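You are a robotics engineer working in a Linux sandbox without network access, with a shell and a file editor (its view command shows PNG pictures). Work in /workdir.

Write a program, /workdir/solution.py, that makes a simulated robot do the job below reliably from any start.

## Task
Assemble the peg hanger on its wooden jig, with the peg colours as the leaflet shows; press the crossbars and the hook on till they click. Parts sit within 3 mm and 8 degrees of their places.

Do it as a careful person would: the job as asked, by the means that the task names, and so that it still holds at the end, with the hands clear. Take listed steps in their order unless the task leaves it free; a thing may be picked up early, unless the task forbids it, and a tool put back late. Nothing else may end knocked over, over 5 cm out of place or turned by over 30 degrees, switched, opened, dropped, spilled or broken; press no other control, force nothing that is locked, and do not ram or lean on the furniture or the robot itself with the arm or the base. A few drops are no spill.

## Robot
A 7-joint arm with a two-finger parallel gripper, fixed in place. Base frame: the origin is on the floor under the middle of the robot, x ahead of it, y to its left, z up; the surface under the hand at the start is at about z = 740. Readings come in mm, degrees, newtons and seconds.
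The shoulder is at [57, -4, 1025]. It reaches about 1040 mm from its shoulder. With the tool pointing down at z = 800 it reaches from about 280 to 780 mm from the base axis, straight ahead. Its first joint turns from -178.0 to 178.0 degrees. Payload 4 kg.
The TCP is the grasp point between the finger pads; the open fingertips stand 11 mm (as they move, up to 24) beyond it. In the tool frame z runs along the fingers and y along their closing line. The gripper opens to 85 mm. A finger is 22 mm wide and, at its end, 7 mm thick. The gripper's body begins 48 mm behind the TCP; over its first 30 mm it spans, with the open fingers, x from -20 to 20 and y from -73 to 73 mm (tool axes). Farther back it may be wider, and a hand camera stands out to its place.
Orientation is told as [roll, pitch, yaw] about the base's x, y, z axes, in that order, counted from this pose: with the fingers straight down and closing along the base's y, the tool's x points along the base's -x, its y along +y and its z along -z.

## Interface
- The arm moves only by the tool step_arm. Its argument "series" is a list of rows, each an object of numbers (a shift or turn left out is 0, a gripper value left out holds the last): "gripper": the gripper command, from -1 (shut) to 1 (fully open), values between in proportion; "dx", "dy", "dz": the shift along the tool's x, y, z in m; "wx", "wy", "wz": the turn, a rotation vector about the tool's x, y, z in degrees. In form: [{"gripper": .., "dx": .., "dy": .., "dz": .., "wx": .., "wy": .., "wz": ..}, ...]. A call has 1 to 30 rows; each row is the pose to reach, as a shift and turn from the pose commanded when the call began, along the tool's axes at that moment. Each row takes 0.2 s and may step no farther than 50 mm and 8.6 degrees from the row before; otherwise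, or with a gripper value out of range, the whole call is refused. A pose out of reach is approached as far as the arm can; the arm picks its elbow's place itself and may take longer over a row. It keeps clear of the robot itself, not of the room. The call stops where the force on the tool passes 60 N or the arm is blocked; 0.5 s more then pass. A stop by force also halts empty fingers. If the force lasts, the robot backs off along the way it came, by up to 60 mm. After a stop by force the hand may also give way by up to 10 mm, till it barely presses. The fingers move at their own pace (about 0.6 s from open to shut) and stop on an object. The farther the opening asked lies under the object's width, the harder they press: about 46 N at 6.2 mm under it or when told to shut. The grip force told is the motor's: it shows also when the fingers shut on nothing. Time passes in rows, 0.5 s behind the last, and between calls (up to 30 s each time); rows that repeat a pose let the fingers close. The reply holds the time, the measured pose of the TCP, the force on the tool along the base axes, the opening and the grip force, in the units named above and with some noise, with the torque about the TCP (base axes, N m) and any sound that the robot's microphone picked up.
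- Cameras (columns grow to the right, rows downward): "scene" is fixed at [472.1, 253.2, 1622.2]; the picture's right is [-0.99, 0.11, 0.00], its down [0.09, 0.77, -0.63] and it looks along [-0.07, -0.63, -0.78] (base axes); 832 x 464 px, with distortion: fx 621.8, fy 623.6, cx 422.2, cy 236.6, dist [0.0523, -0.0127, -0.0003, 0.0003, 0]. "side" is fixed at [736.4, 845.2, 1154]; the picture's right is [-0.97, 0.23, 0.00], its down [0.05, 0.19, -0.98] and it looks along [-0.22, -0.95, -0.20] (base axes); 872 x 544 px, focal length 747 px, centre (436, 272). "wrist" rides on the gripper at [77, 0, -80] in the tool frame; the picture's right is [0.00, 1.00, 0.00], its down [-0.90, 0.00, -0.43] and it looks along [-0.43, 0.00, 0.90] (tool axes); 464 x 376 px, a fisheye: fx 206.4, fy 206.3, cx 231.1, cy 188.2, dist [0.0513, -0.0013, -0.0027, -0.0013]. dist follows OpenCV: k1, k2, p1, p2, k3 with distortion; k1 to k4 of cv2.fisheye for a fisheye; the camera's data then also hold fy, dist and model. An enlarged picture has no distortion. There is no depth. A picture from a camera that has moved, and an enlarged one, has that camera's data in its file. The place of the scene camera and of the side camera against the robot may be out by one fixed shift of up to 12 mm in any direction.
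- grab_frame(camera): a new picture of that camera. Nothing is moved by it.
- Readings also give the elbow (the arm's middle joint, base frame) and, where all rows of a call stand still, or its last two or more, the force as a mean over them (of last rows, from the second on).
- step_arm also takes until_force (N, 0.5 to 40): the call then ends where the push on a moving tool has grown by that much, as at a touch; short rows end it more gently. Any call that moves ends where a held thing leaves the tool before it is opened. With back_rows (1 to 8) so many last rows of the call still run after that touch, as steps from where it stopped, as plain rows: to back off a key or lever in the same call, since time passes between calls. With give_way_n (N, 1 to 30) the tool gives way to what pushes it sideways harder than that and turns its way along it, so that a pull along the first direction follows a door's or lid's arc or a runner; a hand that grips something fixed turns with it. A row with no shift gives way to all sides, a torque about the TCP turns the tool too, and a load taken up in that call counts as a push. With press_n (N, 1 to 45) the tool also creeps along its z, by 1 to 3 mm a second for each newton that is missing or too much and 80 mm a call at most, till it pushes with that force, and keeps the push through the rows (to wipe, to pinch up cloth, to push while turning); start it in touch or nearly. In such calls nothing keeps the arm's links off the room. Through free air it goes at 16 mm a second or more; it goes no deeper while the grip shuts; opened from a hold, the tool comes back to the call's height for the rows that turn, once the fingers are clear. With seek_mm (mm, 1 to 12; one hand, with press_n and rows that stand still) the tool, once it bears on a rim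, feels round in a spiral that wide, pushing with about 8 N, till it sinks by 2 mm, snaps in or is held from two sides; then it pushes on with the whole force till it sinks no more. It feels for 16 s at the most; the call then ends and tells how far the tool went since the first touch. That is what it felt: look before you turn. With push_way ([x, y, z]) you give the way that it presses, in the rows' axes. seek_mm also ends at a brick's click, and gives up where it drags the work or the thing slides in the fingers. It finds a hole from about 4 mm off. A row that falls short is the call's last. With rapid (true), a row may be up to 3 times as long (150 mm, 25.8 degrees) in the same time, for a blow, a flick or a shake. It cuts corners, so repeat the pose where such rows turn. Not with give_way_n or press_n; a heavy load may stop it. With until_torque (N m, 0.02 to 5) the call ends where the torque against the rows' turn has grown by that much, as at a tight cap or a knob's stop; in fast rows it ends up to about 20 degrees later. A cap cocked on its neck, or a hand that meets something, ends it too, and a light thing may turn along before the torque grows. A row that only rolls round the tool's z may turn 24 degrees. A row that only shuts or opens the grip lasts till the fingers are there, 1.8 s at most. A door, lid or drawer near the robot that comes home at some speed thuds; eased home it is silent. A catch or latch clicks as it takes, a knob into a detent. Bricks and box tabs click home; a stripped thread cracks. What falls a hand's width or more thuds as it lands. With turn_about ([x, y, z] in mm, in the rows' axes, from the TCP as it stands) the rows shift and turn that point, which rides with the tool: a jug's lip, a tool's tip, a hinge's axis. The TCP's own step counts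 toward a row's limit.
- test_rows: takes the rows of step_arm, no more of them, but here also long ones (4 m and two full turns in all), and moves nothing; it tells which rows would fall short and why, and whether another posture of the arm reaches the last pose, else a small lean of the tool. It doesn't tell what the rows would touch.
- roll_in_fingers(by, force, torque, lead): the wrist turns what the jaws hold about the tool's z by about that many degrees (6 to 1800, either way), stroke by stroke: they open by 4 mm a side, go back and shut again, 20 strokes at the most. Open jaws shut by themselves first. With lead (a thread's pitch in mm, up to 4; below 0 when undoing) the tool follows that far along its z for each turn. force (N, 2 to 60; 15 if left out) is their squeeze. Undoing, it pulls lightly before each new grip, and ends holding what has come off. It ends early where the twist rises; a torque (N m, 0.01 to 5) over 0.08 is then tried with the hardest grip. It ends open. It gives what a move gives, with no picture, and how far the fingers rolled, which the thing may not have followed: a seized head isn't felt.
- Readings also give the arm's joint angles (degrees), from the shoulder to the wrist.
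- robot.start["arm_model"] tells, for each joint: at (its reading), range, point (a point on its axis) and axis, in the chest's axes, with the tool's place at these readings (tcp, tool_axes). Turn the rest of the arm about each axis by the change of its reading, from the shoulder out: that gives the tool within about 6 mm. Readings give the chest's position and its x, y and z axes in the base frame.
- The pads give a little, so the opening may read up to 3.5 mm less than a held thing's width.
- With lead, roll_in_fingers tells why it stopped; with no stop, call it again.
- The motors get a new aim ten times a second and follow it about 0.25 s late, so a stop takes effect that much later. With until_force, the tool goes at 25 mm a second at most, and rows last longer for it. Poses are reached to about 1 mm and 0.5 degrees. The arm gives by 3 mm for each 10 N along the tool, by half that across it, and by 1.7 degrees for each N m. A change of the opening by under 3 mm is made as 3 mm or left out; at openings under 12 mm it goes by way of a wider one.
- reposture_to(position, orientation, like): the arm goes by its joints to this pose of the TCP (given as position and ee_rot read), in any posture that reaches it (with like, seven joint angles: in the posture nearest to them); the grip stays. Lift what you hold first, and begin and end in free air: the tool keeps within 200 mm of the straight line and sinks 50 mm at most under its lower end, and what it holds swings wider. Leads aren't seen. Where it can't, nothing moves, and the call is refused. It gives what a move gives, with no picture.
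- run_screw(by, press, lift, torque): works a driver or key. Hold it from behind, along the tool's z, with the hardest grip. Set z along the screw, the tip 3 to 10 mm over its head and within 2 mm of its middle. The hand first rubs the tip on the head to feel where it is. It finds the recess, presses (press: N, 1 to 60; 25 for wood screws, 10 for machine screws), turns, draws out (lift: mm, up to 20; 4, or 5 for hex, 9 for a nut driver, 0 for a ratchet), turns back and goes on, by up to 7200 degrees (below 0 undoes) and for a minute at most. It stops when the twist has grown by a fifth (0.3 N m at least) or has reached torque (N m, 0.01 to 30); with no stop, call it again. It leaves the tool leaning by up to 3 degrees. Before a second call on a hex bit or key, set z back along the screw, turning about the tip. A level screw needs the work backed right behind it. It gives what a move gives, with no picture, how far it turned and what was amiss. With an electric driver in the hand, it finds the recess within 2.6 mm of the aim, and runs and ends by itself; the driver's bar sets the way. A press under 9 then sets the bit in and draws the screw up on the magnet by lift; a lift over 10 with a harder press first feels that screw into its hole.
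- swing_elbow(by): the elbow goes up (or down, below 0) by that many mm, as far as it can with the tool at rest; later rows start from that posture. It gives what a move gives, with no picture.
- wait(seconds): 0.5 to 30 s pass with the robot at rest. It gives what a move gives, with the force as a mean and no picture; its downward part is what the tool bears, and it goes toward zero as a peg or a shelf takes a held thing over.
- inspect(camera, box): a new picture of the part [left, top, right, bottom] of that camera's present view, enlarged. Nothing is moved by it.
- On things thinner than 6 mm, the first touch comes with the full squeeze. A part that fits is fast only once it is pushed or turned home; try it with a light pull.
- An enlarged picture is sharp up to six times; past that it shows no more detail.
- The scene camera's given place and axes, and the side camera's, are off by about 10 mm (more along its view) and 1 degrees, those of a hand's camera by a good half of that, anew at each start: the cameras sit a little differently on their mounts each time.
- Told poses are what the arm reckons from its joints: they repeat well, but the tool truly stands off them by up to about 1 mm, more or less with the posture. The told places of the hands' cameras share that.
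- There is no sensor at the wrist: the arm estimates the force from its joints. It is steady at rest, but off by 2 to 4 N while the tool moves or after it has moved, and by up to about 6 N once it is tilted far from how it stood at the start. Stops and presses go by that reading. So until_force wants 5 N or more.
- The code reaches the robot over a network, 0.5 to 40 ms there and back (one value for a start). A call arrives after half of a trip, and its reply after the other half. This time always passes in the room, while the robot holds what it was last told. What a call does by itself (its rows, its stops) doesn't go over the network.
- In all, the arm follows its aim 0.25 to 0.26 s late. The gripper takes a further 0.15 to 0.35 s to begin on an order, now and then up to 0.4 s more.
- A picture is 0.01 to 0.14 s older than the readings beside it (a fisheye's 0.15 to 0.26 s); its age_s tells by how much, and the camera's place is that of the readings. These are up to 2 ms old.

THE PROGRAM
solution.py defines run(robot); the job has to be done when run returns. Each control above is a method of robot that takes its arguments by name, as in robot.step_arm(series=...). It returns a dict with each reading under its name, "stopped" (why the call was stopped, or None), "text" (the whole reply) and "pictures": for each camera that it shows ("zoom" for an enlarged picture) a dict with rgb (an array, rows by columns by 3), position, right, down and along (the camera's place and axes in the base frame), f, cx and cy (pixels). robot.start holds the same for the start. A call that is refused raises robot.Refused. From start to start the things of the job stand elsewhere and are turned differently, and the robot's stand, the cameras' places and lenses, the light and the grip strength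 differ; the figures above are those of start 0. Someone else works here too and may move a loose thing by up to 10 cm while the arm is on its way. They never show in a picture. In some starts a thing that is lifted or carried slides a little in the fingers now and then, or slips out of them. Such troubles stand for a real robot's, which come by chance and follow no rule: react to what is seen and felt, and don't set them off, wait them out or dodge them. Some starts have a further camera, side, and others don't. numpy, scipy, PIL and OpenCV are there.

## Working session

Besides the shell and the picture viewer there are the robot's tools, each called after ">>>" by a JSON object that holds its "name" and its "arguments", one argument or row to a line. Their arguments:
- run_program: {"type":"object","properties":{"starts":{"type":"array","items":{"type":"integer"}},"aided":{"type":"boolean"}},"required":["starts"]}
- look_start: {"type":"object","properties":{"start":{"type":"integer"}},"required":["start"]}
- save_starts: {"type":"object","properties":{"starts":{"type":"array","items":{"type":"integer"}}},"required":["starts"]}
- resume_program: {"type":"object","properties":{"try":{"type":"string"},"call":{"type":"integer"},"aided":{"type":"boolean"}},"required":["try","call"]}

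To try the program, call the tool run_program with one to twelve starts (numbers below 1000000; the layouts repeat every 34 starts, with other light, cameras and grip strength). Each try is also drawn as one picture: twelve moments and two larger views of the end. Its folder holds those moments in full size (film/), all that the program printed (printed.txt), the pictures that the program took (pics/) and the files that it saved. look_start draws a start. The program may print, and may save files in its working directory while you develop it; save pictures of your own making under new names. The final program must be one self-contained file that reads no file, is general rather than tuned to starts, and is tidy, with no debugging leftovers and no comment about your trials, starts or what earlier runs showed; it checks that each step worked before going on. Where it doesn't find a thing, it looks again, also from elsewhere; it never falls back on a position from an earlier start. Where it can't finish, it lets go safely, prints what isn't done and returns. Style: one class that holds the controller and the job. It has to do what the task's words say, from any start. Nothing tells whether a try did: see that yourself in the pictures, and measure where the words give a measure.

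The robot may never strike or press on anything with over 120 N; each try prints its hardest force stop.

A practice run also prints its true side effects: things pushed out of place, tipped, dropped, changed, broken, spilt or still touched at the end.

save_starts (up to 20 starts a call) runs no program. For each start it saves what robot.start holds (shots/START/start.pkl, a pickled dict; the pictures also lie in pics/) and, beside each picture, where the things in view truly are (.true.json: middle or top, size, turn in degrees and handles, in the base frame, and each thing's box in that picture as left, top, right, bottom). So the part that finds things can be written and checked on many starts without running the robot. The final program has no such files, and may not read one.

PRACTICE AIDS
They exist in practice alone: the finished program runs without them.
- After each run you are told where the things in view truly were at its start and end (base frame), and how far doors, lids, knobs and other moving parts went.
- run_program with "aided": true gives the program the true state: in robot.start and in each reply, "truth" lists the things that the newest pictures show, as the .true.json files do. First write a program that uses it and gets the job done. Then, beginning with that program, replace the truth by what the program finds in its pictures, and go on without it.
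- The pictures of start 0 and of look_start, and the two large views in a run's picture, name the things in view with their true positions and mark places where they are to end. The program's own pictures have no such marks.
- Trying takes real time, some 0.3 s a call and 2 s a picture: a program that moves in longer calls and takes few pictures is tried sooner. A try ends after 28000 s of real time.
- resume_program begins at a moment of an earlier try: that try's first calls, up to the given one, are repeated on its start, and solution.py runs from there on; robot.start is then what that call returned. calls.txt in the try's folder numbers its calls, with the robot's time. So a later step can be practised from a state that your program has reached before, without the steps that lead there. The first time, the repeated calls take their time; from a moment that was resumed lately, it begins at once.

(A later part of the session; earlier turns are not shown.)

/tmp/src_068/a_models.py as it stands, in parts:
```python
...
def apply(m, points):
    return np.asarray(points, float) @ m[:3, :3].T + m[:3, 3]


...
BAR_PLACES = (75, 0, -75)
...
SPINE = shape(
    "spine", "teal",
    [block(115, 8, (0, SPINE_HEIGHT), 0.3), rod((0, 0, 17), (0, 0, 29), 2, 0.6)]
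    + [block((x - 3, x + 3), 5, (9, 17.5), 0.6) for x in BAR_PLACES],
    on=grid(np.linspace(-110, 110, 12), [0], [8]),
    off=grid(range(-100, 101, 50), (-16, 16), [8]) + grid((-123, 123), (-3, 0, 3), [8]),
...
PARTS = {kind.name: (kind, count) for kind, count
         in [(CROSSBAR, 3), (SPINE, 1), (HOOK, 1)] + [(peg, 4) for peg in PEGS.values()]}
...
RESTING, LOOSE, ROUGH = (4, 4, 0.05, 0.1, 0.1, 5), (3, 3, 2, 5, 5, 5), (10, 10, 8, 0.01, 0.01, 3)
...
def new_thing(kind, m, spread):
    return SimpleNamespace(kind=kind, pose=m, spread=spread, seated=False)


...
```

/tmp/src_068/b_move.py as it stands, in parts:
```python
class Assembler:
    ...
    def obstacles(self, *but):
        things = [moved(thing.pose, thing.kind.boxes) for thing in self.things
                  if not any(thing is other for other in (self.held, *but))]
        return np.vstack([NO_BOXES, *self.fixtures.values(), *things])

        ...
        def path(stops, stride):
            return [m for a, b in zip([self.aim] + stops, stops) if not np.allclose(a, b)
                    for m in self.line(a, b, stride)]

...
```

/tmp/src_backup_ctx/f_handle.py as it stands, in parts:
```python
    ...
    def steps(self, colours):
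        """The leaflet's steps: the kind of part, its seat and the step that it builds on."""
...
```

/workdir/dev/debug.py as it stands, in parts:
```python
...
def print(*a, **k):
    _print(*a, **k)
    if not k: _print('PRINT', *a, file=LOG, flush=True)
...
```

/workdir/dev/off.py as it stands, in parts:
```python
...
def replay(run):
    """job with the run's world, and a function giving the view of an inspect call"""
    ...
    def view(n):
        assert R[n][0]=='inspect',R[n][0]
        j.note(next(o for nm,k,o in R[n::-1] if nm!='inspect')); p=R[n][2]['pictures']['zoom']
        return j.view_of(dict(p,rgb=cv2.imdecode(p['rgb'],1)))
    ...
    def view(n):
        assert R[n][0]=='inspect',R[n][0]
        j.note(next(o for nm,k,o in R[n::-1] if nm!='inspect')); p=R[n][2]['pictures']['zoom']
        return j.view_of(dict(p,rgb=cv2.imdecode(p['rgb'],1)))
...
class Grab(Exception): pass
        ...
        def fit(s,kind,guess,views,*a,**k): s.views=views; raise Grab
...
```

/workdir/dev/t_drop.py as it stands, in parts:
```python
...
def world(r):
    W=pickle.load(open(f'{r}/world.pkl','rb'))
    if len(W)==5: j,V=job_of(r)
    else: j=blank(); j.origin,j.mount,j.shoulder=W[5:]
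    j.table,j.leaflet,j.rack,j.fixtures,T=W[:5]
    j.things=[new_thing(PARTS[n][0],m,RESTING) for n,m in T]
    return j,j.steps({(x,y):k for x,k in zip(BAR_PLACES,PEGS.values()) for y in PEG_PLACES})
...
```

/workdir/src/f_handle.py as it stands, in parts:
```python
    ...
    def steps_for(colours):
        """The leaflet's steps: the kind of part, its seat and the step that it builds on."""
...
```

```bash
cd /workdir && cat src/f_handle.py
```

```text
    # ------------------------------------------------------------------------------ handling

    def measure(self, thing, spread, reach=5.0, view=None, guess=None):
        """The thing's pose as seen from where the hand is now."""
        guess = thing.pose if guess is None else guess
        view = view or self.look(apply(guess, thing.kind.points))
        screens = np.vstack([self.obstacles(thing), moved(self.tool, self.body(self.opening))])
        m, support = self.fit(thing.kind, guess, [view], spread, screens, reach)
        if support < 0.4:
            raise Trouble(f"the {thing.kind.name} is not where it should be")
        return m

    def check_hold(self):
        name = self.held.kind.name
        if self.opening < 1.8:
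            self.held = None
            raise Trouble(f"the {name} is not in the fingers")
        if not -5.5 < self.opening - self.held_width < 3:
            raise Trouble(f"the {name} is askew in the fingers")

    def measure_grip(self, spread=IN_FINGERS, also=np.zeros((0, 3))):
        """Looks how the held thing sits in the fingers now; the view also takes in other points."""
        self.check_hold()
        kind, expected = self.held.kind, self.tool @ self.grip
        shown = kind.solids[0] if kind is HOOK else kind
        view = self.look(np.vstack([apply(expected, shown.points), also]), 12)
        view.opening -= 2
        axes = frame(self.tool[:3, 3], self.tool[:3, 1], -Z)
        m, support = self.fit(kind, expected, [view], spread, NO_BOXES, 4, axes)
        if kind is HOOK:  # Too little of it shows to tell which way it may have slid.
            support = 1.4 * support * (distance(m, expected) < 2.5)
        elif support < 0.6:
            pads = apply(self.tool, Z * 20)
            slides = [pose(shift) @ spun(pads, axes[:3, 1] * turn) @ expected
                      for shift in (0 * Z, -8 * Z, 10 * axes[:3, 0], -10 * axes[:3, 0])
                      for turn in (0, -8, 8, -18, 18, -32, 32)]
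            fits = [self.fit(kind, slid, [view], SLID, NO_BOXES, 6, axes) for slid in slides]
            best = max(fits, key=lambda result: result[1] - 0.015 * norm(
                apply(result[0] @ inv(expected), pads) - pads))
            if best[1] > support + 0.2:
                m, support = best
        if support < 0.35:
            raise Trouble(f"the {kind.name} cannot be made out in the fingers")
        self.grip = inv(self.tool) @ m
        return view

    def pick(self, thing, plan):
        """Grips and lifts a thing; where the fingers come near its floor, they feel for it."""
        kind, site, tool = thing.kind, plan.site, gripping(thing.kind, thing.pose, plan)
        self.failed_grips.append((thing.pose, tool))
        self.travel(backed(tool, HOVER), plan.opening)
        thing.pose = self.measure(thing, thing.spread)
        tool = gripping(kind, thing.pose, plan)
        floors = np.vstack([self.obstacles(thing), TABLE])
        doubt = 1.2 if thing.spread is RESTING else 6
        touches = gap(moved(backed(tool, -doubt), finger_boxes(site.width + 1)), floors, 1) < 0
        self.settle(backed(tool, HOVER - 10), 1.2)
        met = self.feel((backed(tool, 10), 5), (backed(tool, -(doubt + 3) * touches), 2))
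        short = (inv(self.tool) @ tool)[2, 3]
        if short > 2.5:
            raise Trouble(f"the fingers met something near the {kind.name}")
        if met or touches:
            lift = short + 0.5 + tip_reach(site.width) - tip_reach(plan.opening)
            self.settle(backed(tool, lift * met), 1.0)
        self.set_fingers(0)
        if not max(site.width - 5.5, 3) < self.opening < site.width + 3:
            self.set_fingers(max(plan.opening, self.opening + RELEASE))
            raise Trouble(f"the fingers have missed the {kind.name}")
        self.held, self.held_width = thing, self.opening
        self.grip = held_by(self.tool, thing.pose, site)
        self.move(self.line(self.aim, raised(self.aim, 40), 10))
        self.check_hold()
        self.failed_grips.pop()

    def let_go(self):
        """Opens the fingers a little and backs away from the held thing."""
        self.held.pose, self.held = self.tool @ self.grip, None
        self.set_fingers(max(self.opening, self.held_width) + RELEASE)
        near, far = backed(self.tool, 12), backed(self.tool, HOVER)
        self.move(self.line(self.aim, near, 6) + self.line(near, far, 20))

    def touch_down(self, target):
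        """Takes the held thing to a place and lowers it till it rests on the table."""
        overhang = max(0, -lowest(moved(target, self.held.kind.boxes)))
        tool = target @ inv(self.grip)
        self.travel(raised(tool, 40 + overhang))
        self.check_hold()
        self.feel((raised(tool, 5), 4), (raised(tool, -4), 1.5))
        self.drive(self.line(self.aim, raised(self.tool, -0.3), 20) * 2)

    def set_down(self, target):
        thing = self.held
        self.touch_down(target)
        self.let_go()
        thing.pose, thing.spread = rested(thing.kind, thing.pose, 0), RESTING

    def press(self, most):
        """Pushes down harder and harder till a click is heard or that force is reached."""
        for _ in range(14):
            if self.clicked or self.push - self.idle_push > most:
                break
            if self.drive([raised(self.aim, -1.5)] + [raised(self.aim, -3)] * 2):
                break
        self.drive(self.line(self.aim, raised(self.tool, -1.5), 8))

    def press_home(self, kind, seat):
        """Pushes a thing down into its seat with the fingertips, hard if it has to click."""
        tools = [backed(frame(apply(seat, Z * kind.shoulder), way, -Z), tip_reach(kind.straddle))
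                 for way in (Y, -Y)]
        tool = min(tools, key=lambda m: abs(self.posture(m).roll))
        self.travel(backed(tool, HOVER), kind.straddle)
        self.settle(backed(tool, HOVER - 5), 1.2)
        self.feel((backed(tool, 15 + kind.drop), 5), (backed(tool, -3 if kind.clicks else 1), 2))
        self.press(48 if kind.clicks else 0)
        self.move(self.line(self.aim, backed(tool, HOVER), 20))

    def gauge(self, seat):
        """Touches the crossbar with the held peg, over a post, to learn how low its tip hangs.

        Gives a view of the tip and of the crossbar's end.
        """
        side = np.sign(seat[1, 3])
        spot = raised(pose(Y * (side * POST - seat[1, 3])) @ seat, PEG_SHANK)
        self.travel(raised(spot, 16) @ inv(self.grip))
        self.measure_grip()
        self.settle(raised(spot, 9) @ inv(self.grip))
        if not self.feel((raised(spot, -12) @ inv(self.grip), 1.5)):
            raise Trouble("the peg does not touch the crossbar")
        peg = self.tool @ self.grip
        ray = peg[:3, 3] - (self.tool @ self.mount)[:3, 3]
        self.grip = inv(self.tool) @ pose(ray * (spot[2, 3] - peg[2, 3]) / ray[2]) @ peg
        self.move(self.line(self.aim, raised(spot, 5) @ inv(self.grip), 8))
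        return self.measure_grip(GAUGED, [spot[:3, 3] + Y * side * (BAR_REACH - POST)])

    def aim_at(self, step, seat):
        """Measures the held thing and what it is to go on; gives how far that has shifted."""
        base, view = step.on.thing, None
        if step.kind.drop:
            view = self.gauge(seat)
        else:
            self.travel(raised(seat, step.kind.entry + 16) @ inv(self.grip))
            self.measure_grip()
        return self.measure(base, IN_JIG, 3, view) @ inv(base.pose)

    def lies_level(self, bar, m):
        view = self.look(apply(m, bar.kind.points))
        screens = np.vstack([self.obstacles(bar), moved(self.tool, self.body(self.opening))])
        m, support = self.fit(bar.kind, m, [view], (0.4, 0.4, 1, 3, 0.1, 0.3), screens, 3)
        return support > 0.4 and slant(m[:3, 2]) < 1.6

    def seek(self):
        """Feels round on a rim for the opening; tells whether the held thing has sunk in."""
        rim = self.tool[2, 3]
        self.drive([self.aim] * 2, press_n=9, seek_mm=3)
        return self.tool[2, 3] < rim - 2

    def insert(self, step, seat):
        """Brings the held thing into its seat, aiming anew each time that it meets a rim.

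        A push on the rim of an outer hole would tip the hanger over long before it is felt,
        so there the crossbar is looked at as soon as the peg's tip is in.
        """
        kind, base = step.kind, step.on.thing

        def tool(height):
            return raised(target, height) @ inv(self.grip)

        def enters():
            if abs(seat[1, 3]) > POST:
                return all(not self.feel((tool(kind.entry - depth), 1.2))
                           and self.lies_level(base, shift @ base.pose) for depth in (1.4, 3.6))
            return not self.feel((tool(kind.entry - 4), 1.2)) or (kind.clicks and self.seek())

        for miss in ((0, 0), (0, 0), (1, 0), (-1, 0), (0, 1), (0, -1)):
            shift = self.aim_at(step, seat)
            target = pose((*miss, 0)) @ shift @ seat
            self.settle(tool(kind.entry + 4), 1.0)
            self.clicked = False
            if enters():
                target[:2, 3] = (self.tool @ self.grip)[:2, 3] if kind.clicks else target[:2, 3]
                height = min(kind.drop + 5, (self.tool @ self.grip)[2, 3] - target[2, 3])
                self.feel((tool(height), 3), (tool(kind.drop or -2.5), 1.5))
                if self.clicked or (self.tool @ self.grip)[2, 3] - target[2, 3] < kind.drop + 4.5:
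                    return target
            self.move(self.line(self.aim, tool(kind.entry + 16), 3))
        raise Trouble(f"the {kind.name} does not go into its seat")

    def shove(self, thing, start, end, place):
        """Makes a stroke against a thing, comes back the same way and finds the thing again."""
        self.travel(backed(start, REACH_IN), None if self.held else 0)
        self.settle(backed(start, REACH_IN - 10), 1.2)
        if not self.feel((start, 4)):
            self.feel((end, 3))
            self.move(self.line(self.aim, start, 8))
        self.move(self.line(self.aim, backed(start, REACH_IN), 10))
        self.forget(thing)
        self.search(thing.kind, self.close_ups(place))
        if self.missing(thing.kind):
            raise Trouble(f"the {thing.kind.name} is out of sight")
        return self.things[-1]

    def take_rake(self):
        """Takes a standing peg by its head, to reach with it where the fingers cannot.

        If none is left, one is borrowed from the hanger and stood on the table.
        """
        options = [(grip, thing) for thing in self.things
                   if thing.kind.drop and not thing.seated and slant(thing.pose[:3, 2]) < 3
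                   for grip in self.grips(thing, thing.pose, SQUARE)
                   if grip.tilt == 0 and grip.site.depth == 6.5]
        lenders = [step for step in self.steps if step.kind.drop and step.thing
                   and abs(step.seat[1, 3]) < POST and not self.hanger]
        if options:
            grip, thing = min(options, key=lambda option: option[0].cost + option[1].pose[2, 3])
            self.pick(thing, grip)
        elif lenders:
            peg, lenders[-1].thing = lenders[-1].thing, None
            peg.seated, peg.spread = False, STANDING
            self.move_aside(peg)

    def can_grip(self, thing):
        return any(self.grips(thing, thing.pose, twists) for twists in (SQUARE, TWISTED))

    def shove_free(self, thing):
        """Shoves a thing till it can be gripped; gives it as it is found then."""
        for _ in range(8):
            if self.can_grip(thing):
                break
            if self.held:
                self.measure_grip()
            stroke = self.best_stroke(thing)
            if stroke:
                thing = self.shove(thing, *stroke)
            elif self.held:
                break
            else:
                self.take_rake()
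        if self.held:
            self.put_away()
        return thing

    def put_away(self):
        """Lays the held thing down in a free place, or else where it came from."""
        thing, obstacles, opening = self.held, self.obstacles(), self.opening + RELEASE

        def cost(option):
            tool = option[0] @ inv(self.grip)
            strains = [self.strain(raised(tool, height), opening, obstacles, NO_BOXES)
                       for height in (0, 8, 40)]
            return (np.minimum(strains, 200).sum() + 4 * slant(tool[:3, 2], -Z)
                    + 1000 * (not self.reaches(tool)) + option[1])

        options = [option for rest in thing.kind.rests for option in self.stopovers(thing, rest)]
        self.held_width = self.opening
        self.set_down(min(options, key=cost)[0] if options else thing.pose)

    # ------------------------------------------------------------------------------ the job

    @staticmethod
    def steps_for(colours):
        """The leaflet's steps: the kind of part, its seat and the step that it builds on."""
        jig = SimpleNamespace(thing=new_thing(JIG, np.eye(4), RESTING))
        spine = new_step(SPINE, pose(Z * CRADLE_FLOOR), jig)
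        level = CRADLE_FLOOR + SPINE_HEIGHT
        bars = {x: new_step(CROSSBAR, pose((x, 0, level), Z * 90), spine) for x in BAR_PLACES}
        pegs = [new_step(kind, pose((x, y, level + BAR_HEIGHT - PEG_SHANK)), bars[x])
                for (x, y), kind in sorted(colours.items(), key=lambda item: (
                    list(PEGS).index(item[1].colour), item[0][1]))]
        return [spine, *bars.values(), *pegs, new_step(HOOK, pose(Z * (level + BAR_HEIGHT)), spine)]

    @staticmethod
    def seats(step):
        return [(raised(step.seat, step.kind.drop) @ turn, 0) for turn in step.kind.likes]

    def move_aside(self, thing, seats=None):
        """Puts a thing in a free place, if possible one from which it can go on to its seat."""
        thing = self.shove_free(thing)
        grips = self.grips(thing, thing.pose, SQUARE)
        if not grips or grips[0].cost > 30:
            grips = cheapest_first(grips + self.grips(thing, thing.pose, TWISTED))
        rests, roll = thing.kind.rests, 90 * round(np.arctan2(*thing.pose[2, 1:3]) / (np.pi / 2))
        if roll and not thing.kind.small:  # Let go on an edge, it tips onto the next face.
            rests, seats = [pose(Z * 8, X * (roll - 52 * np.sign(roll)))], None
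        for goals in (seats, None):
            plan = self.detour(thing, grips, goals, rests)
            if plan:
                self.pick(thing, plan)
                return self.set_down(plan.target)
        self.failed_grips += [(thing.pose, gripping(thing.kind, thing.pose, g)) for g in grips[:1]]
        raise Trouble(f"there is no way to take the {thing.kind.name}")

    def turn_over(self, bar):
        """Lays a crossbar on the table, takes it by one end and turns it over like a page.

        The hand swings it past upright; the rest of the way it stands on its foot and pivots in
        the fingers.
        """
        def lowered(turn, degrees):
            return (turn.target @ spun(X * BAR_REACH, Y * degrees)
                    @ spun(turn.site.at, Y * -1.8 * degrees) @ inv(turn.hold))

        flat, obstacles, ways = self.stopovers(bar, np.eye(4)), self.obstacles(bar), []
        leaning = [(m @ PAST_UPRIGHT, handicap) for m, handicap in flat]
        for plan in self.plans(bar, self.grips(bar, bar.pose, SQUARE), flat):
            ends = [grip for grip in self.grips(bar, plan.target, SQUARE)
                    if grip.site.at[0] < -POST]
            for turn in self.plans(bar, ends, leaning):
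                strain = self.strain(lowered(turn, 60), turn.opening, obstacles, NO_BOXES)
                ways += [(plan.cost + turn.cost + strain, plan, turn)] * bool(strain < np.inf)
        if not ways:
            raise Trouble("there is no room to turn the crossbar over")
        _, plan, turn = min(ways, key=lambda way: way[0])
        self.pick(bar, plan)
        self.set_down(plan.target)
        self.pick(bar, turn)
        self.touch_down(turn.target)
        self.feel(*[(lowered(turn, degrees), 4) for degrees in range(5, 61, 5)])
        self.let_go()

    def fetch(self, step):
        """Picks up a part, by way of the table if it lies the wrong way; gives its seat."""
        kind, seats = step.kind, self.seats(step)
        for _ in range(4):
            loose = [thing for thing in self.things if thing.kind is kind and not thing.seated]
            if not loose:
                raise Trouble(f"no {kind.name} is to be found")
            ways = [(plan, thing) for thing in loose
                    for plan in self.direct(thing, thing.pose, seats)]
            if ways:
                plan, thing = min(ways, key=lambda way: way[0].cost + 2 * room_to_hanger(way[1]))
                self.pick(thing, plan)
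                return raised(plan.target, -kind.drop)
            self.move_aside(loose[0], seats)
        raise Trouble(f"the {kind.name} cannot be turned the right way")

    def height_over(self, thing, place):
        return self.measure(thing, SEATED, guess=place)[2, 3] - place[2, 3]

    def do(self, step):
        """Carries out a step and makes sure, by its click or by a look, that its part is home."""
        kind, seat = step.kind, self.fetch(step)
        thing, place, seen_home = self.held, self.insert(step, seat), False
        try:
            if not kind.drop:
                self.press(kind.push * (norm(self.grip[:2, 3]) < 30))
            if kind is HOOK and not self.clicked:
                raise Trouble("the hook does not click")
            self.let_go()
            if not self.clicked:
                seen_home = self.height_over(thing, place) < 3 and not kind.clicks
                if not seen_home and (kind.clicks or kind.drop):
                    self.press_home(kind, place)
                    seen_home = not kind.clicks and self.height_over(thing, place) < 4.5
        finally:
            if self.clicked or seen_home:
                thing.pose, thing.seated, step.thing = seat, True, thing
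        if not step.thing and kind is CROSSBAR and self.height_over(thing, place) < 2:
            self.turn_over(thing)
            raise Trouble("the crossbar does not click with this face up")
        if not step.thing:
            raise Trouble(f"the {kind.name} is not home")

    def check_pin(self, step):
        """Looks from the side for the spine's pin; a spine on its back is taken out again."""
        foot, tip = apply(step.seat, [Z * SPINE_HEIGHT, Z * 26])
        view = self.look_from(tip + (0, -115, 140), 90, -10, [foot, tip])
        self.screen([view], NO_BOXES)
        shows = self.evidence([view], SPINE.colour, space(foot - 4 * X, tip + 4 * X, (1, 1, 16)))
        if shows[1].max() < shows[0].max() - 0.5:
            spine, step.thing = step.thing, None
            spine.seated, spine.pose = False, step.seat @ spun(Z * SPINE_HEIGHT / 2, X * 180)
            self.move_aside(spine)
            raise Trouble("the spine was on its back")

    def join(self, spine):
        """Lets the seated parts count as one thing, the hanger."""
        riders = [thing for thing in self.things if thing.seated and thing is not spine]
        self.hanger = new_thing(hanger_shape(spine, riders), spine.pose, RESTING)
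        self.things = [thing for thing in self.things if not thing.seated] + [self.hanger]

    def unjoin(self):
        """Lets the hanger count as its parts in their seats again."""
        if self.hanger:
            self.forget(self.hanger)
            self.things += [self.steps[0].thing, *self.hanger.kind.riders]
            self.hanger = None

    def park_hanger(self, step):
        """Lifts the hanger out of the jig and onto the table, where it makes room first."""
        def in_the_way(berth):
            return [thing for thing in loose if gap(moved(thing.pose, thing.kind.boxes), berth) < 0]

        self.join(step.thing)
        loose = self.things[:-1]
        berths = [moved(m, grown(HANGER, 12))
                  for m, _ in self.stopovers(self.hanger, np.eye(4), loose)]
        self.kept_free = min(berths, key=lambda berth: len(in_the_way(berth)), default=NO_BOXES)
        try:
            for thing in in_the_way(self.kept_free):
                self.move_aside(thing)
        finally:
            self.kept_free = NO_BOXES
        self.move_aside(self.hanger, [(step.seat, 0)])

    def put_back(self, step):
        """Finds the hanger and sets it into the jig, the way round that its pegs' colours ask."""
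        def colours_fit(m):
            return sum(self.evidence(views, peg.kind.colour, SimpleNamespace(
                origin=m @ inv(step.seat) @ raised(peg.pose, 60), step=(1, 1, 4), size=(1, 1, 14)
            )).max() for peg in kind.riders if peg.kind.drop)

        kind, views = self.hanger.kind, self.overview()
        self.forget(self.hanger)
        self.search(kind, views)
        if self.missing(kind):
            self.things.append(self.hanger)
            raise Trouble("the hanger is not to be seen")
        self.hanger = self.things[-1]
        self.hanger.pose = max((self.hanger.pose @ turn for turn in SPINE.likes), key=colours_fit)
        self.do(new_step(kind, step.seat, step.on))

    def review(self):
        """Looks at the hanger from several sides, sets it right and notes which pegs are home."""
        def in_place(thing, least_support, most_error=2.5):
            m, support = self.fit(thing.kind, thing.pose, views, LOOSE, self.obstacles(thing), 3)
            errors = (apply(m, thing.kind.on) - apply(thing.pose, thing.kind.on)) * (1, 1, 0.6)
            return support > least_support and norm(errors, axis=1).mean() < most_error

        spine, joined = self.steps[0].thing, self.steps[1].thing
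        if not spine:
            return
        for _ in range(4):
            self.unjoin()
            views = [self.look_from(*stance, corners(HANGER)[0]) for stance in (
                ((-70, 30, 345), 0, 15), ((0, 20, 345), 90, 20), ((70, 30, 345), 180, 15))]
            if not joined or in_place(spine, 0.3):
                break
            self.join(spine)
            self.put_back(self.steps[0])
        else:
            raise Trouble("the hanger is out of the jig")
        if not (joined or in_place(spine, 0.3)):
            print("the spine is out of its seat")
            spine.seated, self.steps[0].thing = False, None
        for step in self.steps:
            if step.kind.drop and step.thing and not in_place(step.thing, 0.2, 5):
                print(f"a {step.kind.name} is out of its seat")
                step.thing.seated, step.thing = False, None
            elif step.kind.drop and step.on.thing and not step.thing:
                peg = new_thing(step.kind, step.seat, RESTING)
                if in_place(peg, 0.5, 3):
                    peg.seated, step.thing = True, peg
                    self.things.append(peg)

    def free_hand(self):
        """Gets the hand out of touch, and empty."""
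        rise = np.clip(260 - self.tool[2, 3], 0, 60)
        self.move(self.line(self.aim, self.drawn_in(raised(self.tool, rise)), 10))
        if self.held and self.opening > 1.8:
            self.put_away()
        self.held = None

    def lower_and_let_go(self):
        """Lowers what is still held straight down till it rests on something."""
        if self.held:
            self.feel((raised(self.tool, -self.tool[2, 3]), 5))
            self.let_go()

    def clear_jig(self, step):
        """Moves a step's parts away from the jig; the hanger is lifted off one that it covers."""
        spine, first_bar = self.steps[:2]
        for thing in list(self.things):
            if thing.kind is step.kind and not thing.seated and room_to_hanger(thing) < 25:
                deep = step.tries % 2 == (self.floor_under(middle_of(thing)) > 7)
                if first_bar.thing and deep and not (self.hanger or self.can_grip(thing)):
                    self.park_hanger(spine)
                self.move_aside(thing, self.seats(step))
        if self.hanger:
            self.review()
            self.survey()

    def work(self):
        """Does what is still to do; a peg that gives trouble is left till last."""
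        spine, hook = self.steps[0], self.steps[-1]
        if not spine.thing and hook.tries < 3:
            hook.tries += 1
            self.clear_jig(hook)
        while True:
            left = [step for step in self.steps
                    if not step.thing and (step.tries < TRIES or not step.kind.drop)]
            step = min(left, key=lambda s: s.kind.drop > 0 and s.tries > TRIES - 4, default=None)
            if not step or step.tries >= TRIES:
                return
            step.tries += 1
            if step.kind.small:
                self.clear_jig(step)
            self.do(step)
            if step is spine and step.tries > 1:
                self.check_pin(step)

    def assemble(self):
        """Does the job, taking stock anew after each setback; tells whether all is in place."""
        for setbacks in range(SETBACKS):
            try:
                if setbacks:
                    self.free_hand()
                if self.steps:
                    self.review()
                    self.survey()
                else:
                    self.find_jig()
                    self.survey()
                    self.steps = self.steps_for(self.read_leaflet())
                self.work()
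                self.review()
            except (Trouble, self.robot.Refused) as trouble:
                print(trouble)
                if self.steps or setbacks < 2:
                    continue
                return False
            left = [step for step in self.steps if not step.thing]
            given_up = [step.tries >= TRIES for step in left]
            if all(given_up) or (given_up[0] and not left[0].kind.drop):
                return not left
        return False

    def run(self):
        """Does the job; if that fails, it says what is left and lets go safely."""
        try:
            if self.assemble():
                print("The hanger is assembled.")
                return
        except Exception as error:
            print("an unforeseen error:", repr(error))
        left = [step.kind.name for step in self.steps if not step.thing]
        print("Not done:", ", ".join(left) or "the hanger as a whole")
        for release in (self.free_hand, self.lower_and_let_go):
            try:
                release()
            except (Trouble, self.robot.Refused) as trouble:
                print(trouble)
```

```bash
cd /workdir && cat src/c_see.py | sed -n 1,237p
```

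```text
    # ------------------------------------------------------------------------------ seeing

    def view_of(self, picture, on_hand=True):
        """A picture with its camera; a hand picture keeps the pose of the tool instead."""
        camera = inv(self.origin) @ frame(picture["position"], picture["down"], picture["along"])
        view = SimpleNamespace(rgb=picture["rgb"] * self.balance, f=picture["f"], maps={},
                               centre=np.array([picture["cx"], picture["cy"]]), camera=camera,
                               tool=None, opening=self.opening)
        if on_hand:
            view.tool = camera @ inv(MOUNT)
            view.tool[:3, 3] = self.tool[:3, 3]
        return view

    def camera_of(self, view):
        return view.camera if view.tool is None else view.tool @ self.mount

    @staticmethod
    def pixels(view, seen):
        """Where points given in the camera's frame fall in the picture."""
        return seen[..., :2] / np.maximum(seen[..., 2:], 1) * view.f + view.centre

    @staticmethod
    def coloured(view, colour):
        if colour not in view.maps:
            view.maps[colour] = colour_map(view.rgb, colour)
        return view.maps[colour]

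    def look(self, points, margin=8.0):
        """An enlarged hand picture that takes in these points and a margin round them."""
        lens = self.robot.start["pictures"]["wrist"]
        height, width = lens["rgb"].shape[:2]
        points = (np.asarray(points)[:, None] + CORNERS * margin).reshape(-1, 3)
        seen = apply(inv(self.tool @ self.mount), points)
        off_axis = np.maximum(norm(seen[:, :2], axis=1), 1e-6)
        theta = np.minimum(np.arctan2(off_axis, seen[:, 2]), np.radians(50))
        spots = seen[:, :2] * (lens["f"] * theta * (1 + lens["dist"][0] * theta ** 2)
                               / off_axis)[:, None] + (lens["cx"], lens["cy"])
        middle, half = (spots.min(0) + spots.max(0)) / 2, np.maximum(np.ptp(spots, axis=0) / 2, 30)
        box = np.clip([*(middle - half), *(middle + half)], 0, [width, height] * 2)
        reply = self.robot.inspect(camera="wrist", box=[int(v) for v in box])
        return self.view_of(reply["pictures"]["zoom"])

    def outline(self, kind, m, view, screens):
        """Points on the thing's visible outline, their pixels and their outward directions."""
        camera = self.camera_of(view)
        to_camera = inv(camera) @ m
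        pieces = []
        for solid in kind.solids:
            points, seen = solid.points, apply(to_camera, solid.points)
            if seen[:, 2].min() < 20:
                continue
            spots = self.pixels(view, seen)
            order = cv2.convexHull(spots.astype(np.float32), returnPoints=False)[:, 0]
            sides = np.roll(spots[order], -1, 0) - spots[order]
            lengths = norm(sides, axis=1) + 1e-9
            outward = sides[:, ::-1] * (1, -1) / lengths[:, None]
            marks = np.arange(1.0, lengths.sum(), max(4.0, lengths.sum() / 400))
            side = np.searchsorted(np.cumsum(lengths), marks)
            if kind.top_edges_only:
                axis = abs(m[2, :3]).argmax()
                on_top = (points[order, axis] - solid.place[axis, 3]) * m[2, axis] > 0
                wanted = (on_top & np.roll(on_top, -1))[side]
                marks, side = marks[wanted], side[wanted]
            share = ((marks - np.cumsum(lengths)[side]) / lengths[side] + 1)[:, None]
            samples = points[order][side] * (1 - share) + points[np.roll(order, -1)][side] * share
            pieces.append((samples, outward[side], outward, (outward * spots[order]).sum(1)))
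        if not pieces:
            return np.zeros((0, 3)), np.zeros((0, 2)), np.zeros((0, 2))
        points, normals = (np.vstack([piece[k] for piece in pieces]) for k in (0, 1))
        spots = self.pixels(view, apply(to_camera, points))
        outer = np.all([((spots + 2 * normals) @ outward.T - offsets).max(1) > 0
                        for _, _, outward, offsets in pieces], axis=0)
        rims = apply(to_camera, kind.rims)
        near = (np.diff(norm(rims, axis=2))[:, 0] > 0.04) & (abs(m[2, 1]) < 0.7)
        ways = np.diff(self.pixels(view, rims[near]), axis=1)[:, 0]
        points = np.vstack([points[outer], kind.rims[near, 0]])
        normals = np.vstack([normals[outer], ways / norm(ways, axis=1, keepdims=True)])
        spots = self.pixels(view, apply(to_camera, points))
        keep = ((spots > 4) & (spots < np.array(view.rgb.shape[1::-1]) - 5)).all(1)
        if view.tool is not None:
            screens = np.vstack([screens, moved(view.tool, finger_boxes(view.opening))])
            _, y, z = apply(inv(view.tool) @ m, points).T  # Between the fingers it is too dark.
            keep &= (abs(y) > view.opening / 2 + 4) | (z > tip_reach(view.opening) - 10)
        screens = np.vstack([screens, moved(m, kind.boxes[len(kind.solids):])])
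        eye, places = camera[:3, 3], apply(m, points)
        keep &= (1 - free_share(eye, places, screens)) * norm(places - eye, axis=1) < 2.5
        if kind is CROSSBAR:  # White doesn't show in front of the leaflet.
            leaflet = grown(self.fixtures["leaflet"][:1], 6)
            keep &= free_share(eye, eye + 5 * (places - eye), leaflet) == 1
        return points[keep], spots[keep], normals[keep]

    def edges(self, view, colour, spots, normals, reach):
        """Looks across an outline for the edge where the colour ends; gives offset and success."""
        steps = np.arange(-reach - 4, reach + 4.1, 0.5, dtype=np.float32)
        across = spots[:, None] + normals[:, None] * steps[:, None]
        along = (normals[:, ::-1] * (1, -1))[:, None]

        def profile(image):
            return sum(cv2.remap(image, (across + k * along).astype(np.float32), None,
                                 cv2.INTER_LINEAR, borderMode=cv2.BORDER_REPLICATE)
                       for k in (-1.5, 0, 1.5)) / 3

        slope = 2 * norm(gaussian_filter1d(profile(view.rgb), 1.6, axis=1, order=1), axis=2)
        share = profile(self.coloured(view, colour))
        drop = share[:, 2:-14] - share[:, 14:-2]
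        before, peak, after = slope[:, 7:-9], slope[:, 8:-8], slope[:, 9:-7]
        is_edge = (peak >= before) & (peak > after) & (peak > 3) & (drop > 0.15)
        merit = is_edge * np.sqrt(peak) * drop * (1 - 0.5 * abs(steps[8:-8]) / reach)
        best = np.arange(len(spots)), merit.argmax(1)
        bend = np.minimum(before[best] - 2 * peak[best] + after[best], -1e-6)
        return steps[8:-8][best[1]] + (before[best] - after[best]) / (4 * bend), merit[best] > 0

    def fit(self, kind, guess, views, spread, screens, reach=5.0, axes=np.eye(4), calibrate=False):
        """Fits the thing's outline to the views; gives its pose and how well they bear it out.

        That support is the share of the outline that lies on edges, in the weakest direction.
        spread tells how far the guess may be off, in shifts and turns along the given axes.
        With calibrate, the camera's place on the hand is fitted too.
        """
        local, mount = inv(axes) @ guess, self.mount
        pivot = apply(local, kind.middle)
        spread = np.array([*spread, 0.3] + [6, 6, 6, 0.7, 0.7, 0.7] * calibrate, float)

        def place(x):
            if calibrate:
                self.mount = mount @ pose(x[7:10], x[10:])
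            return axes @ nudged(local, x, pivot)

        def misses(x, found):
            m = place(x)
            return np.concatenate([
                ((self.pixels(view, apply(inv(self.camera_of(view)) @ m, points)) - targets)
                 * normals).sum(1) + x[6] for view, points, targets, normals, _ in found])

        x, support = np.zeros(len(spread)), 0.0
        for span in np.geomspace(reach, 0.6, 3 + int(np.log2(reach))):
            m, found, total = place(x), [], 2 * np.eye(2)
            for view in views:
                points, spots, normals = self.outline(kind, m, view, screens)
                if len(points) < 8:
                    continue
                scale = view.f / np.median(apply(inv(self.camera_of(view)) @ m, points)[:, 2])
                offsets, good = self.edges(view, kind.colour, spots, normals,
                                           int(max(3, span * scale)))
                targets = spots + normals * offsets[:, None]
                found.append((view, points[good], targets[good], normals[good],
                              np.full(good.sum(), max(scale, 2.5))))
                total += normals.T @ normals
            if sum(len(entry[1]) for entry in found) < 15:
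                return place(np.zeros(len(spread))), 0.0
            scales = np.concatenate([entry[4] for entry in found])
            for width in (span / 2, span / 4, span / 4):
                miss = misses(x, found)
                slopes = np.column_stack([(misses(x + 0.01 * step, found) - miss) / 0.01
                                          for step in np.eye(len(x))])
                weights = 1 / (1 + (miss / scales / width) ** 2) / (0.4 * scales) ** 2
                x -= np.linalg.solve((slopes.T * weights) @ slopes + np.diag(spread ** -2),
                                     (slopes.T * weights) @ miss + x / spread ** 2)
            borne = np.vstack([entry[3] for entry in found])[abs(misses(x, found)) < 0.5 * scales]
            support = np.linalg.eigvals(inv(total) @ (borne.T @ borne + 1.3 * np.eye(2))).real.min()
        return place(x), support

    def screen(self, views, screens, decoys=NO_BOXES):
        """Notes for each pixel the height below which the screens hide what lies there.

        Pixels that show a decoy, which has the colour that is sought, tell nothing at all.
        """
        for view in views:
            camera, size = self.camera_of(view), view.rgb.shape[1::-1]
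            columns, rows = np.meshgrid(*(np.linspace(1, n - 2, n // 3) for n in size))
            rays = np.dstack([(np.dstack([columns, rows]) - view.centre) / view.f, rows * 0 + 1])
            eye, ends = camera[:3, 3], apply(camera, 3000 * rays.reshape(-1, 3))
            hand = NO_BOXES if view.tool is None else moved(view.tool, self.body(view.opening))
            shares = free_share(eye, ends, grown(np.vstack([screens, hand]), 1.5))
            heights = np.where(shares < 1, eye[2] + shares * (ends[:, 2] - eye[2]), -100)
            heights[free_share(eye, ends, grown(decoys, 1.5)) < 1] = 1000
            view.floor = cv2.resize(np.float32(heights.reshape(rows.shape)), size,
                                    interpolation=cv2.INTER_NEAREST)

    def evidence(self, views, colour, area):
        """For each cell of an area, the share of the views reaching it that show that colour."""
        votes, voters = np.zeros((2, *area.size[::-1]), np.float32)
        for view in views:
            lens = np.array([[view.f, 0, view.centre[0]], [0, view.f, view.centre[1]], [0, 0, 1]])
            cells = lens @ (inv(self.camera_of(view)) @ area.origin)[:3] * (*area.step, 1)
            for level in range(area.size[2]):
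                clear = np.float32(view.floor < area.origin[2, 3] + level * area.step[2] + 4)
                plane = np.column_stack([cells[:, :2], cells[:, 3] + level * cells[:, 2]])
                for layer, total in ((self.coloured(view, colour) * clear, votes), (clear, voters)):
                    total[level] += cv2.warpPerspective(
                        layer, plane, tuple(area.size[:2]),
                        flags=cv2.INTER_LINEAR | cv2.WARP_INVERSE_MAP)
        return votes / np.maximum(voters, min(len(views), 1.6))

    @staticmethod
    def best_match(kind, volume, area, turns):
        """The pose at which the thing's colour pattern fits the evidence best, and its score.

        turns lists orientations, each with a handicap; lying on the table earns a small bonus.
        """
        cells = np.argwhere(volume > 0.55)[:, ::-1]
        cells = cells[::max(1, len(cells) // 30000)]
        limit = np.array(area.size) - 1

        def sample(spots):
            inside = np.clip(spots, 0, limit)
            return volume[inside[..., 2], inside[..., 1], inside[..., 0]]

        best = -1.0, None
        for turn, handicap in turns:
            on, off = (np.rint(apply(turn, points - kind.on[0]) / area.step).astype(int)
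                       for points in (kind.on, kind.off))
            left = cells[sample(cells + on[1]) > 0.3]
            left = left[sample(left + on[-1]) > 0.2]
            if not len(left):
                continue
            scores = (sample(left[:, None] + on).mean(1) - 0.7 * sample(left[:, None] + off).mean(1)
                      - handicap)
            foot = left[:, 2] * area.step[2] + apply(turn, kind.points - kind.on[0])[:, 2].min()
            scores -= 0.06 * (foot > 9) + 0.03 * np.maximum(-foot - 4, 0)
            k = scores.argmax()
            if scores[k] > best[0]:
                best = scores[k], area.origin @ pose(left[k] * area.step) @ turn @ pose(-kind.on[0])
        return best

    @staticmethod
    def turns_of(kind, leans=(0,)):
        """The orientations in which to search for a thing; its other rests look much the same."""
        long_axis = np.eye(3)[np.ptp(kind.points, axis=0).argmax()]
        turns = []
        for rest in kind.rests[:3 if kind.small else 1]:
            hinge = unit(np.cross(apply(rest, long_axis), Z))
            for lean in leans if hinge.any() else (0,):
                turns += [(pose(turn=Z * yaw) @ pose(turn=hinge * lean) @ rest, 0.08 * (lean != 0))
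                          for yaw in range(0, 360, 5)]
        return turns
```

```bash
cd /workdir && cat /tmp/r.py; cat dev/m_full.py; cat dev/build.py; cat dev/ev.sh; cat /tmp/hk.py
```

```text
exec(open('dev/off.py').read())
j,view,R=load_snap(sys.argv[1])
def pv(n,opening):
    f=f'runs/070_start463/pics/{n}_zoom'; p=json.load(open(f+'.json')); p['rgb']=cv2.imread(f+'.png')[:,:,::-1].copy()
    cam=inv(j.origin)@frame(p['position'],p['down'],p['along']); j.tool=cam@inv(MOUNT); j.opening=opening
    # told camera place uses the told mount
    return j.view_of(p)
bar=min((t for t in j.things if t.kind is CROSSBAR),key=lambda t:t.pose[0,3])
v=pv(132,29); print('tool',j.tool[:3,3],angle(Y,j.tool[:3,1],Z))
best=max((j.fit(CROSSBAR,pose((x,y,8),Z*a),[v],LOOSE,JIG_BOXES,8) for x in (110,120,130) for y in (40,50,60) for a in (-42,-38)),key=lambda r:r[1]); print(best[1],best[0][:3,3],turn_of(best[0]))
bar.pose=best[0]; bar.spread=LOOSE
P=j.direct(bar,bar.pose,j.seats(j.steps[1]))
for p in P: print(p.site.at,p.side,p.tilt,p.cost)
p=P[0]; j.held,j.grip,j.held_width=bar,p.hold,18.8
v1=pv(138,18.8); j.look=lambda *a:v1; print('tool',j.tool[:3,3]); print('hold',j.grip[:3,3],turn_of(j.grip))
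j.measure_grip(); print('grip',j.grip[:3,3],turn_of(j.grip))
v2=pv(139,18.8); sp=j.steps[0].thing
scr=np.vstack([j.obstacles(sp), moved(j.tool,j.body(j.opening))])
m,s=j.fit(SPINE,sp.pose,[v2],IN_JIG,scr,3); print(s,m[:3,3])
tile([overlay(j,CROSSBAR,j.tool@j.grip,v1),overlay(j,SPINE,m,v2,scr)],2)
obst=j.obstacles()
opts=[o for rest in CROSSBAR.rests for o in j.stopovers(bar,rest)]
print(len(opts),[ (round(min(200,j.strain(o[0]@inv(j.grip),26.8,obst,NO_BOXES))),round(gap(moved(raised(o[0]@inv(j.grip),40),j.body(18.8)),obst))) for o in opts[:40]])
def MAIN(job):
    global SETBACKS
    SETBACKS=16
    job.run()
import sys,glob
src=''.join(open(f).read() for f in sorted(glob.glob('src/*.py')))
mode=sys.argv[1] if len(sys.argv)>1 else 'dev'
if mode!='final':
    src+=open('dev/debug.py').read()
    src+=open(sys.argv[2]).read() if len(sys.argv)>2 else 'def MAIN(job): job.run()\n'
compile(src,'solution.py','exec'); open('solution.py','w').write(src); print(len(src.split('\n')),'lines')
import ast,builtins,re
tree=ast.parse(src); names=set(dir(builtins))
for n in ast.walk(tree):
    if isinstance(n,ast.Name) and isinstance(n.ctx,ast.Store): names.add(n.id)
    elif isinstance(n,(ast.FunctionDef,ast.ClassDef)): names.add(n.name)
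    elif isinstance(n,ast.arg): names.add(n.arg)
    elif isinstance(n,ast.alias): names.add((n.asname or n.name).split('.')[0])
    elif isinstance(n,ast.ExceptHandler): names.add(n.name)
print('unknown names',{n.id for n in ast.walk(tree) if isinstance(n,ast.Name)}-names)
attrs={n.attr for n in ast.walk(tree) if isinstance(n,ast.Attribute) and isinstance(n.value,ast.Name) and n.value.id=='self'}
have={n.attr for n in ast.walk(tree) if isinstance(n,ast.Attribute) and isinstance(n.ctx,ast.Store)}|names
print('unknown attrs',attrs-have)
#!/bin/bash
# events of a run
grep -E "PRINT|SHOVE|JOIN|PUT_BACK|found|PICK|STRAIGHTEN" runs/$1*/log.txt | sed 's/ site / /; s/ side / s/; s/ tilt / t/; s/ cost / c/' | grep -vE "PICK (red|yellow|blue) peg \[[^]]* 6\]\[-?0 -?0 " | cut -c1-${2:-150}
exec(open('dev/off.py').read())
import multiprocessing as mp
def one(d):
    if 'is assembled' not in open(d+'/printed.txt').read() or not os.path.exists(d+'/world.pkl'): return None
    try: j,view,R=replay(d[5:])
    except Exception as e: return d+repr(e)
    idx=[n for n,r in enumerate(R) if r[0]=='inspect'][-3:]
    V=[view(n) for n in idx]; seat=pose(Z*88)
    m,s=max((j.fit(HOOK,seat@pose(turn=Z*a),V,(3,3,3,3,3,15),NO_BOXES,3) for a in (0,12,-12)),key=lambda r:r[1])
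    return f'{d[5:]} sup {s:.2f} at {(m[:3,3]-seat[:3,3]).round(1)} turn {turn_of(m).round(1)}'
with mp.Pool(2) as p:
    for o in p.map(one,[d for pat in sys.argv[1:] for d in sorted(glob.glob(f'runs/{pat}*'))]):
        if o: print(o)
```

```bash
cd /workdir && cat dev/off.py && cat > /tmp/r3.py <<'EOF'
exec(open('dev/off.py').read())
import multiprocessing as mp
def one(d):
    if 'is assembled' not in open(d+'/printed.txt').read() or not os.path.exists(d+'/world.pkl'): return None
    try: j,view,R=replay(d[5:])
    except Exception as e: return d+repr(e)
    idx=[n for n,r in enumerate(R) if r[0]=='inspect'][-3:]
    V=[view(n) for n in idx]
    if not j.steps or not j.steps[0].thing: return d+' no steps'
    sp=j.steps[0].thing; out=d[5:]
    for reach in (3,8):
        m,s=j.fit(SPINE,sp.pose,V,LOOSE,j.obstacles(sp),reach); e=(apply(m,SPINE.on)-apply(sp.pose,SPINE.on))*(1,1,.6)
        out+=f'  r{reach}: sup {s:.2f} err {norm(e,axis=1).mean():.1f}'
    return out
with mp.Pool(2) as p:
    for o in p.map(one,[d for pat in sys.argv[1:] for d in sorted(glob.glob(f'runs/{pat}*'))]):
        if o: print(o)
EOF
timeout 500 python /tmp/r3.py 068 071
```

```text
import sys,pickle,glob,time,json,os
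exec(compile(''.join(open(f).read() for f in sorted(glob.glob('src/*.py'))),'src','exec'))
np.set_printoptions(suppress=True,linewidth=200,precision=2)
sys.path.insert(0,'dev'); from geo import tile
def job_of(run):
    s=int(run.split('start')[1])%34
    j=Assembler(SimpleNamespace(start=pickle.load(open(f'shots/{s}/start.pkl','rb'))))
    j.origin,j.mount,j.shoulder,V,j.tool=pickle.load(open(f'{run}/survey.pkl','rb'))
    for v in V: v.rgb=v.rgb.astype(np.float32)
    j.fixtures['jig']=JIG_BOXES
    return j,V
def overlay(j,kind,m,v,screens=NO_BOXES,im=None):
    if im is None: im=v.rgb[:,:,::-1].clip(0,255).astype(np.uint8).copy()
    p,s,n=j.outline(kind,m,v,screens)
    if len(s):
        o,g=j.edges(v,kind.colour,s,n,3)
        for (x,y),gg in zip(s,g&(abs(o)<1.5)): cv2.circle(im,(int(round(x)),int(round(y))),0 if gg else 1,(0,255,0) if gg else (255,0,255),-1)
    return im
def records(run):
    out=[]
    with open(f'{run}/rec.pkl','rb') as f:
        while True:
            try: out.append(pickle.load(f))
            except EOFError: return out
def toolpose(t):
    m=pose(t['position']); m[:3,:3]=Rotation.from_euler('xyz',t['ee_rot'],degrees=True).as_matrix(); return m@TOOL_DOWN
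def fits_of(run):
    out={}
    with open(glob.glob(f'runs/{run}*')[0]+'/fits.pkl','rb') as f:
        while True:
            try: n,name,guess,v,bal,spread,screens,reach,axes,mount=pickle.load(f)
            except EOFError: return out
            v=SimpleNamespace(**v); v.rgb=cv2.imdecode(v.rgb,1)*bal
            out[n]=SimpleNamespace(name=name,guess=guess,view=v,spread=spread,screens=screens,reach=reach,axes=axes,mount=mount)
def blank():
    return Assembler(SimpleNamespace(start=pickle.load(open('shots/0/start.pkl','rb'))))
def replay(run):
    """job with the run's world, and a function giving the view of an inspect call"""
    d=glob.glob(f'runs/{run}*')[0]; W=pickle.load(open(d+'/world.pkl','rb')); j=blank(); j.origin,j.mount,j.shoulder=W[5:]
    j.table,j.leaflet,j.rack,j.fixtures,T=W[:5]; j.things=[new_thing(PARTS[n][0],m,RESTING) for n,m in T]; R=records(d)
    first=next(o for n,k,o in R if n=='inspect'); j.balance=white_balance(cv2.imdecode(first['pictures']['zoom']['rgb'],1).astype(np.float32))
    def view(n):
        assert R[n][0]=='inspect',R[n][0]
        j.note(next(o for nm,k,o in R[n::-1] if nm!='inspect')); p=R[n][2]['pictures']['zoom']
        return j.view_of(dict(p,rgb=cv2.imdecode(p['rgb'],1)))
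    return j,view,R
def load_snap(path):
    ns=dict(globals()); exec(open('dev/debug.py').read().split('class Dev(')[0],ns)
    j=blank(); vars(j).update(ns['Unpk'](open(path,'rb')).load()); R=records(os.path.dirname(path))
    def view(n):
        assert R[n][0]=='inspect',R[n][0]
        j.note(next(o for nm,k,o in R[n::-1] if nm!='inspect')); p=R[n][2]['pictures']['zoom']
        return j.view_of(dict(p,rgb=cv2.imdecode(p['rgb'],1)))
    return j,view,R
def brief(t): return f'{t.kind.name} {apply(t.pose,t.kind.middle).round()} z{t.pose[:3,2].round(1)} y{t.pose[:3,1].round(1)} {"R" if t.spread is RESTING else "L"}'
class Fake:
    """replays a run's recorded replies"""
    class Refused(Exception): pass
    def __init__(s,run):
        s.R=records(run); s.i=0; s.start=s.dec(s.R[0][2])
    @staticmethod
    def dec(o):
        o=dict(o); o['pictures']={k:dict(p,rgb=cv2.imdecode(p['rgb'],1)) for k,p in o.get('pictures',{}).items()}; return o
    def __getattr__(s,name):
        def call(**kw):
            s.i+=1; assert s.R[s.i][0]==name,(s.i,name,s.R[s.i][0]); return s.dec(s.R[s.i][2])
        return call
class Grab(Exception): pass
def jig_views(run):
    class J(Assembler):
        def fit(s,kind,guess,views,*a,**k): s.views=views; raise Grab
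    j=J(Fake(run))
    try: j.find_jig()
    except Grab: pass
    j.__class__=Assembler
    return j,j.views
runs/068_start449 no steps
runs/068_start450 no steps
runs/068_start451 no steps
runs/068_start452 no steps
runs/068_start453 no steps
runs/068_start454 no steps
runs/068_start455 no steps
runs/068_start456 no steps
runs/068_start457 no steps
runs/068_start458 no steps
runs/068_start459 no steps
runs/068_start460 no steps
runs/071_start463 no steps
runs/071_start465 no steps
```

```bash
cd /workdir && cat > /tmp/r3.py <<'EOF'
exec(open('dev/off.py').read())
import multiprocessing as mp
def one(d):
    if 'is assembled' not in open(d+'/printed.txt').read() or not os.path.exists(d+'/world.pkl'): return None
    try: j,view,R=replay(d[5:])
    except Exception as e: return d+repr(e)
    idx=[n for n,r in enumerate(R) if r[0]=='inspect'][-3:]
    V=[view(n) for n in idx]
    j.things=[]
    steps=j.steps_for({(x,y):PARTS['red peg'][0] for x in BAR_PLACES for y in (0,)})
    for s in steps:
        if not s.kind.drop:
            t=new_thing(s.kind,s.seat,RESTING); t.seated=True; s.thing=t; j.things.append(t)
    sp=steps[0].thing; out=d[5:]
    for reach in (3,8):
        m,s=j.fit(SPINE,sp.pose,V,LOOSE,j.obstacles(sp),reach); e=(apply(m,SPINE.on)-apply(sp.pose,SPINE.on))*(1,1,.6)
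        out+=f'  r{reach}: sup {s:.2f} err {norm(e,axis=1).mean():.1f}'
    return out
with mp.Pool(2) as p:
    for o in p.map(one,[d for pat in sys.argv[1:] for d in sorted(glob.glob(f'runs/{pat}*'))]):
        if o: print(o)
EOF
timeout 500 python /tmp/r3.py 068 071 064
```

```text
068_start449  r3: sup 0.99 err 0.8  r8: sup 0.98 err 0.8
068_start450  r3: sup 0.97 err 0.8  r8: sup 0.98 err 1.7
068_start451  r3: sup 0.93 err 0.9  r8: sup 0.93 err 0.9
068_start452  r3: sup 0.99 err 0.5  r8: sup 0.99 err 0.5
068_start453  r3: sup 0.99 err 0.5  r8: sup 0.99 err 0.5
068_start454  r3: sup 0.97 err 0.6  r8: sup 0.97 err 0.6
068_start455  r3: sup 0.97 err 0.6  r8: sup 0.97 err 0.6
068_start456  r3: sup 0.99 err 0.6  r8: sup 0.99 err 0.6
068_start457  r3: sup 0.97 err 0.6  r8: sup 0.98 err 0.6
068_start458  r3: sup 0.99 err 0.7  r8: sup 0.99 err 0.7
068_start459  r3: sup 0.98 err 0.8  r8: sup 0.98 err 0.8
068_start460  r3: sup 0.98 err 0.6  r8: sup 0.98 err 0.6
071_start463  r3: sup 0.98 err 1.0  r8: sup 0.98 err 1.0
071_start465  r3: sup 0.97 err 0.6  r8: sup 0.98 err 0.6
064_start400  r3: sup 0.98 err 0.5  r8: sup 0.95 err 0.8
064_start403  r3: sup 0.98 err 0.7  r8: sup 0.98 err 1.1
064_start404  r3: sup 0.99 err 0.7  r8: sup 0.99 err 0.7
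064_start405  r3: sup 0.98 err 0.8  r8: sup 0.98 err 0.8
064_start408  r3: sup 0.97 err 1.0  r8: sup 0.98 err 0.9
```

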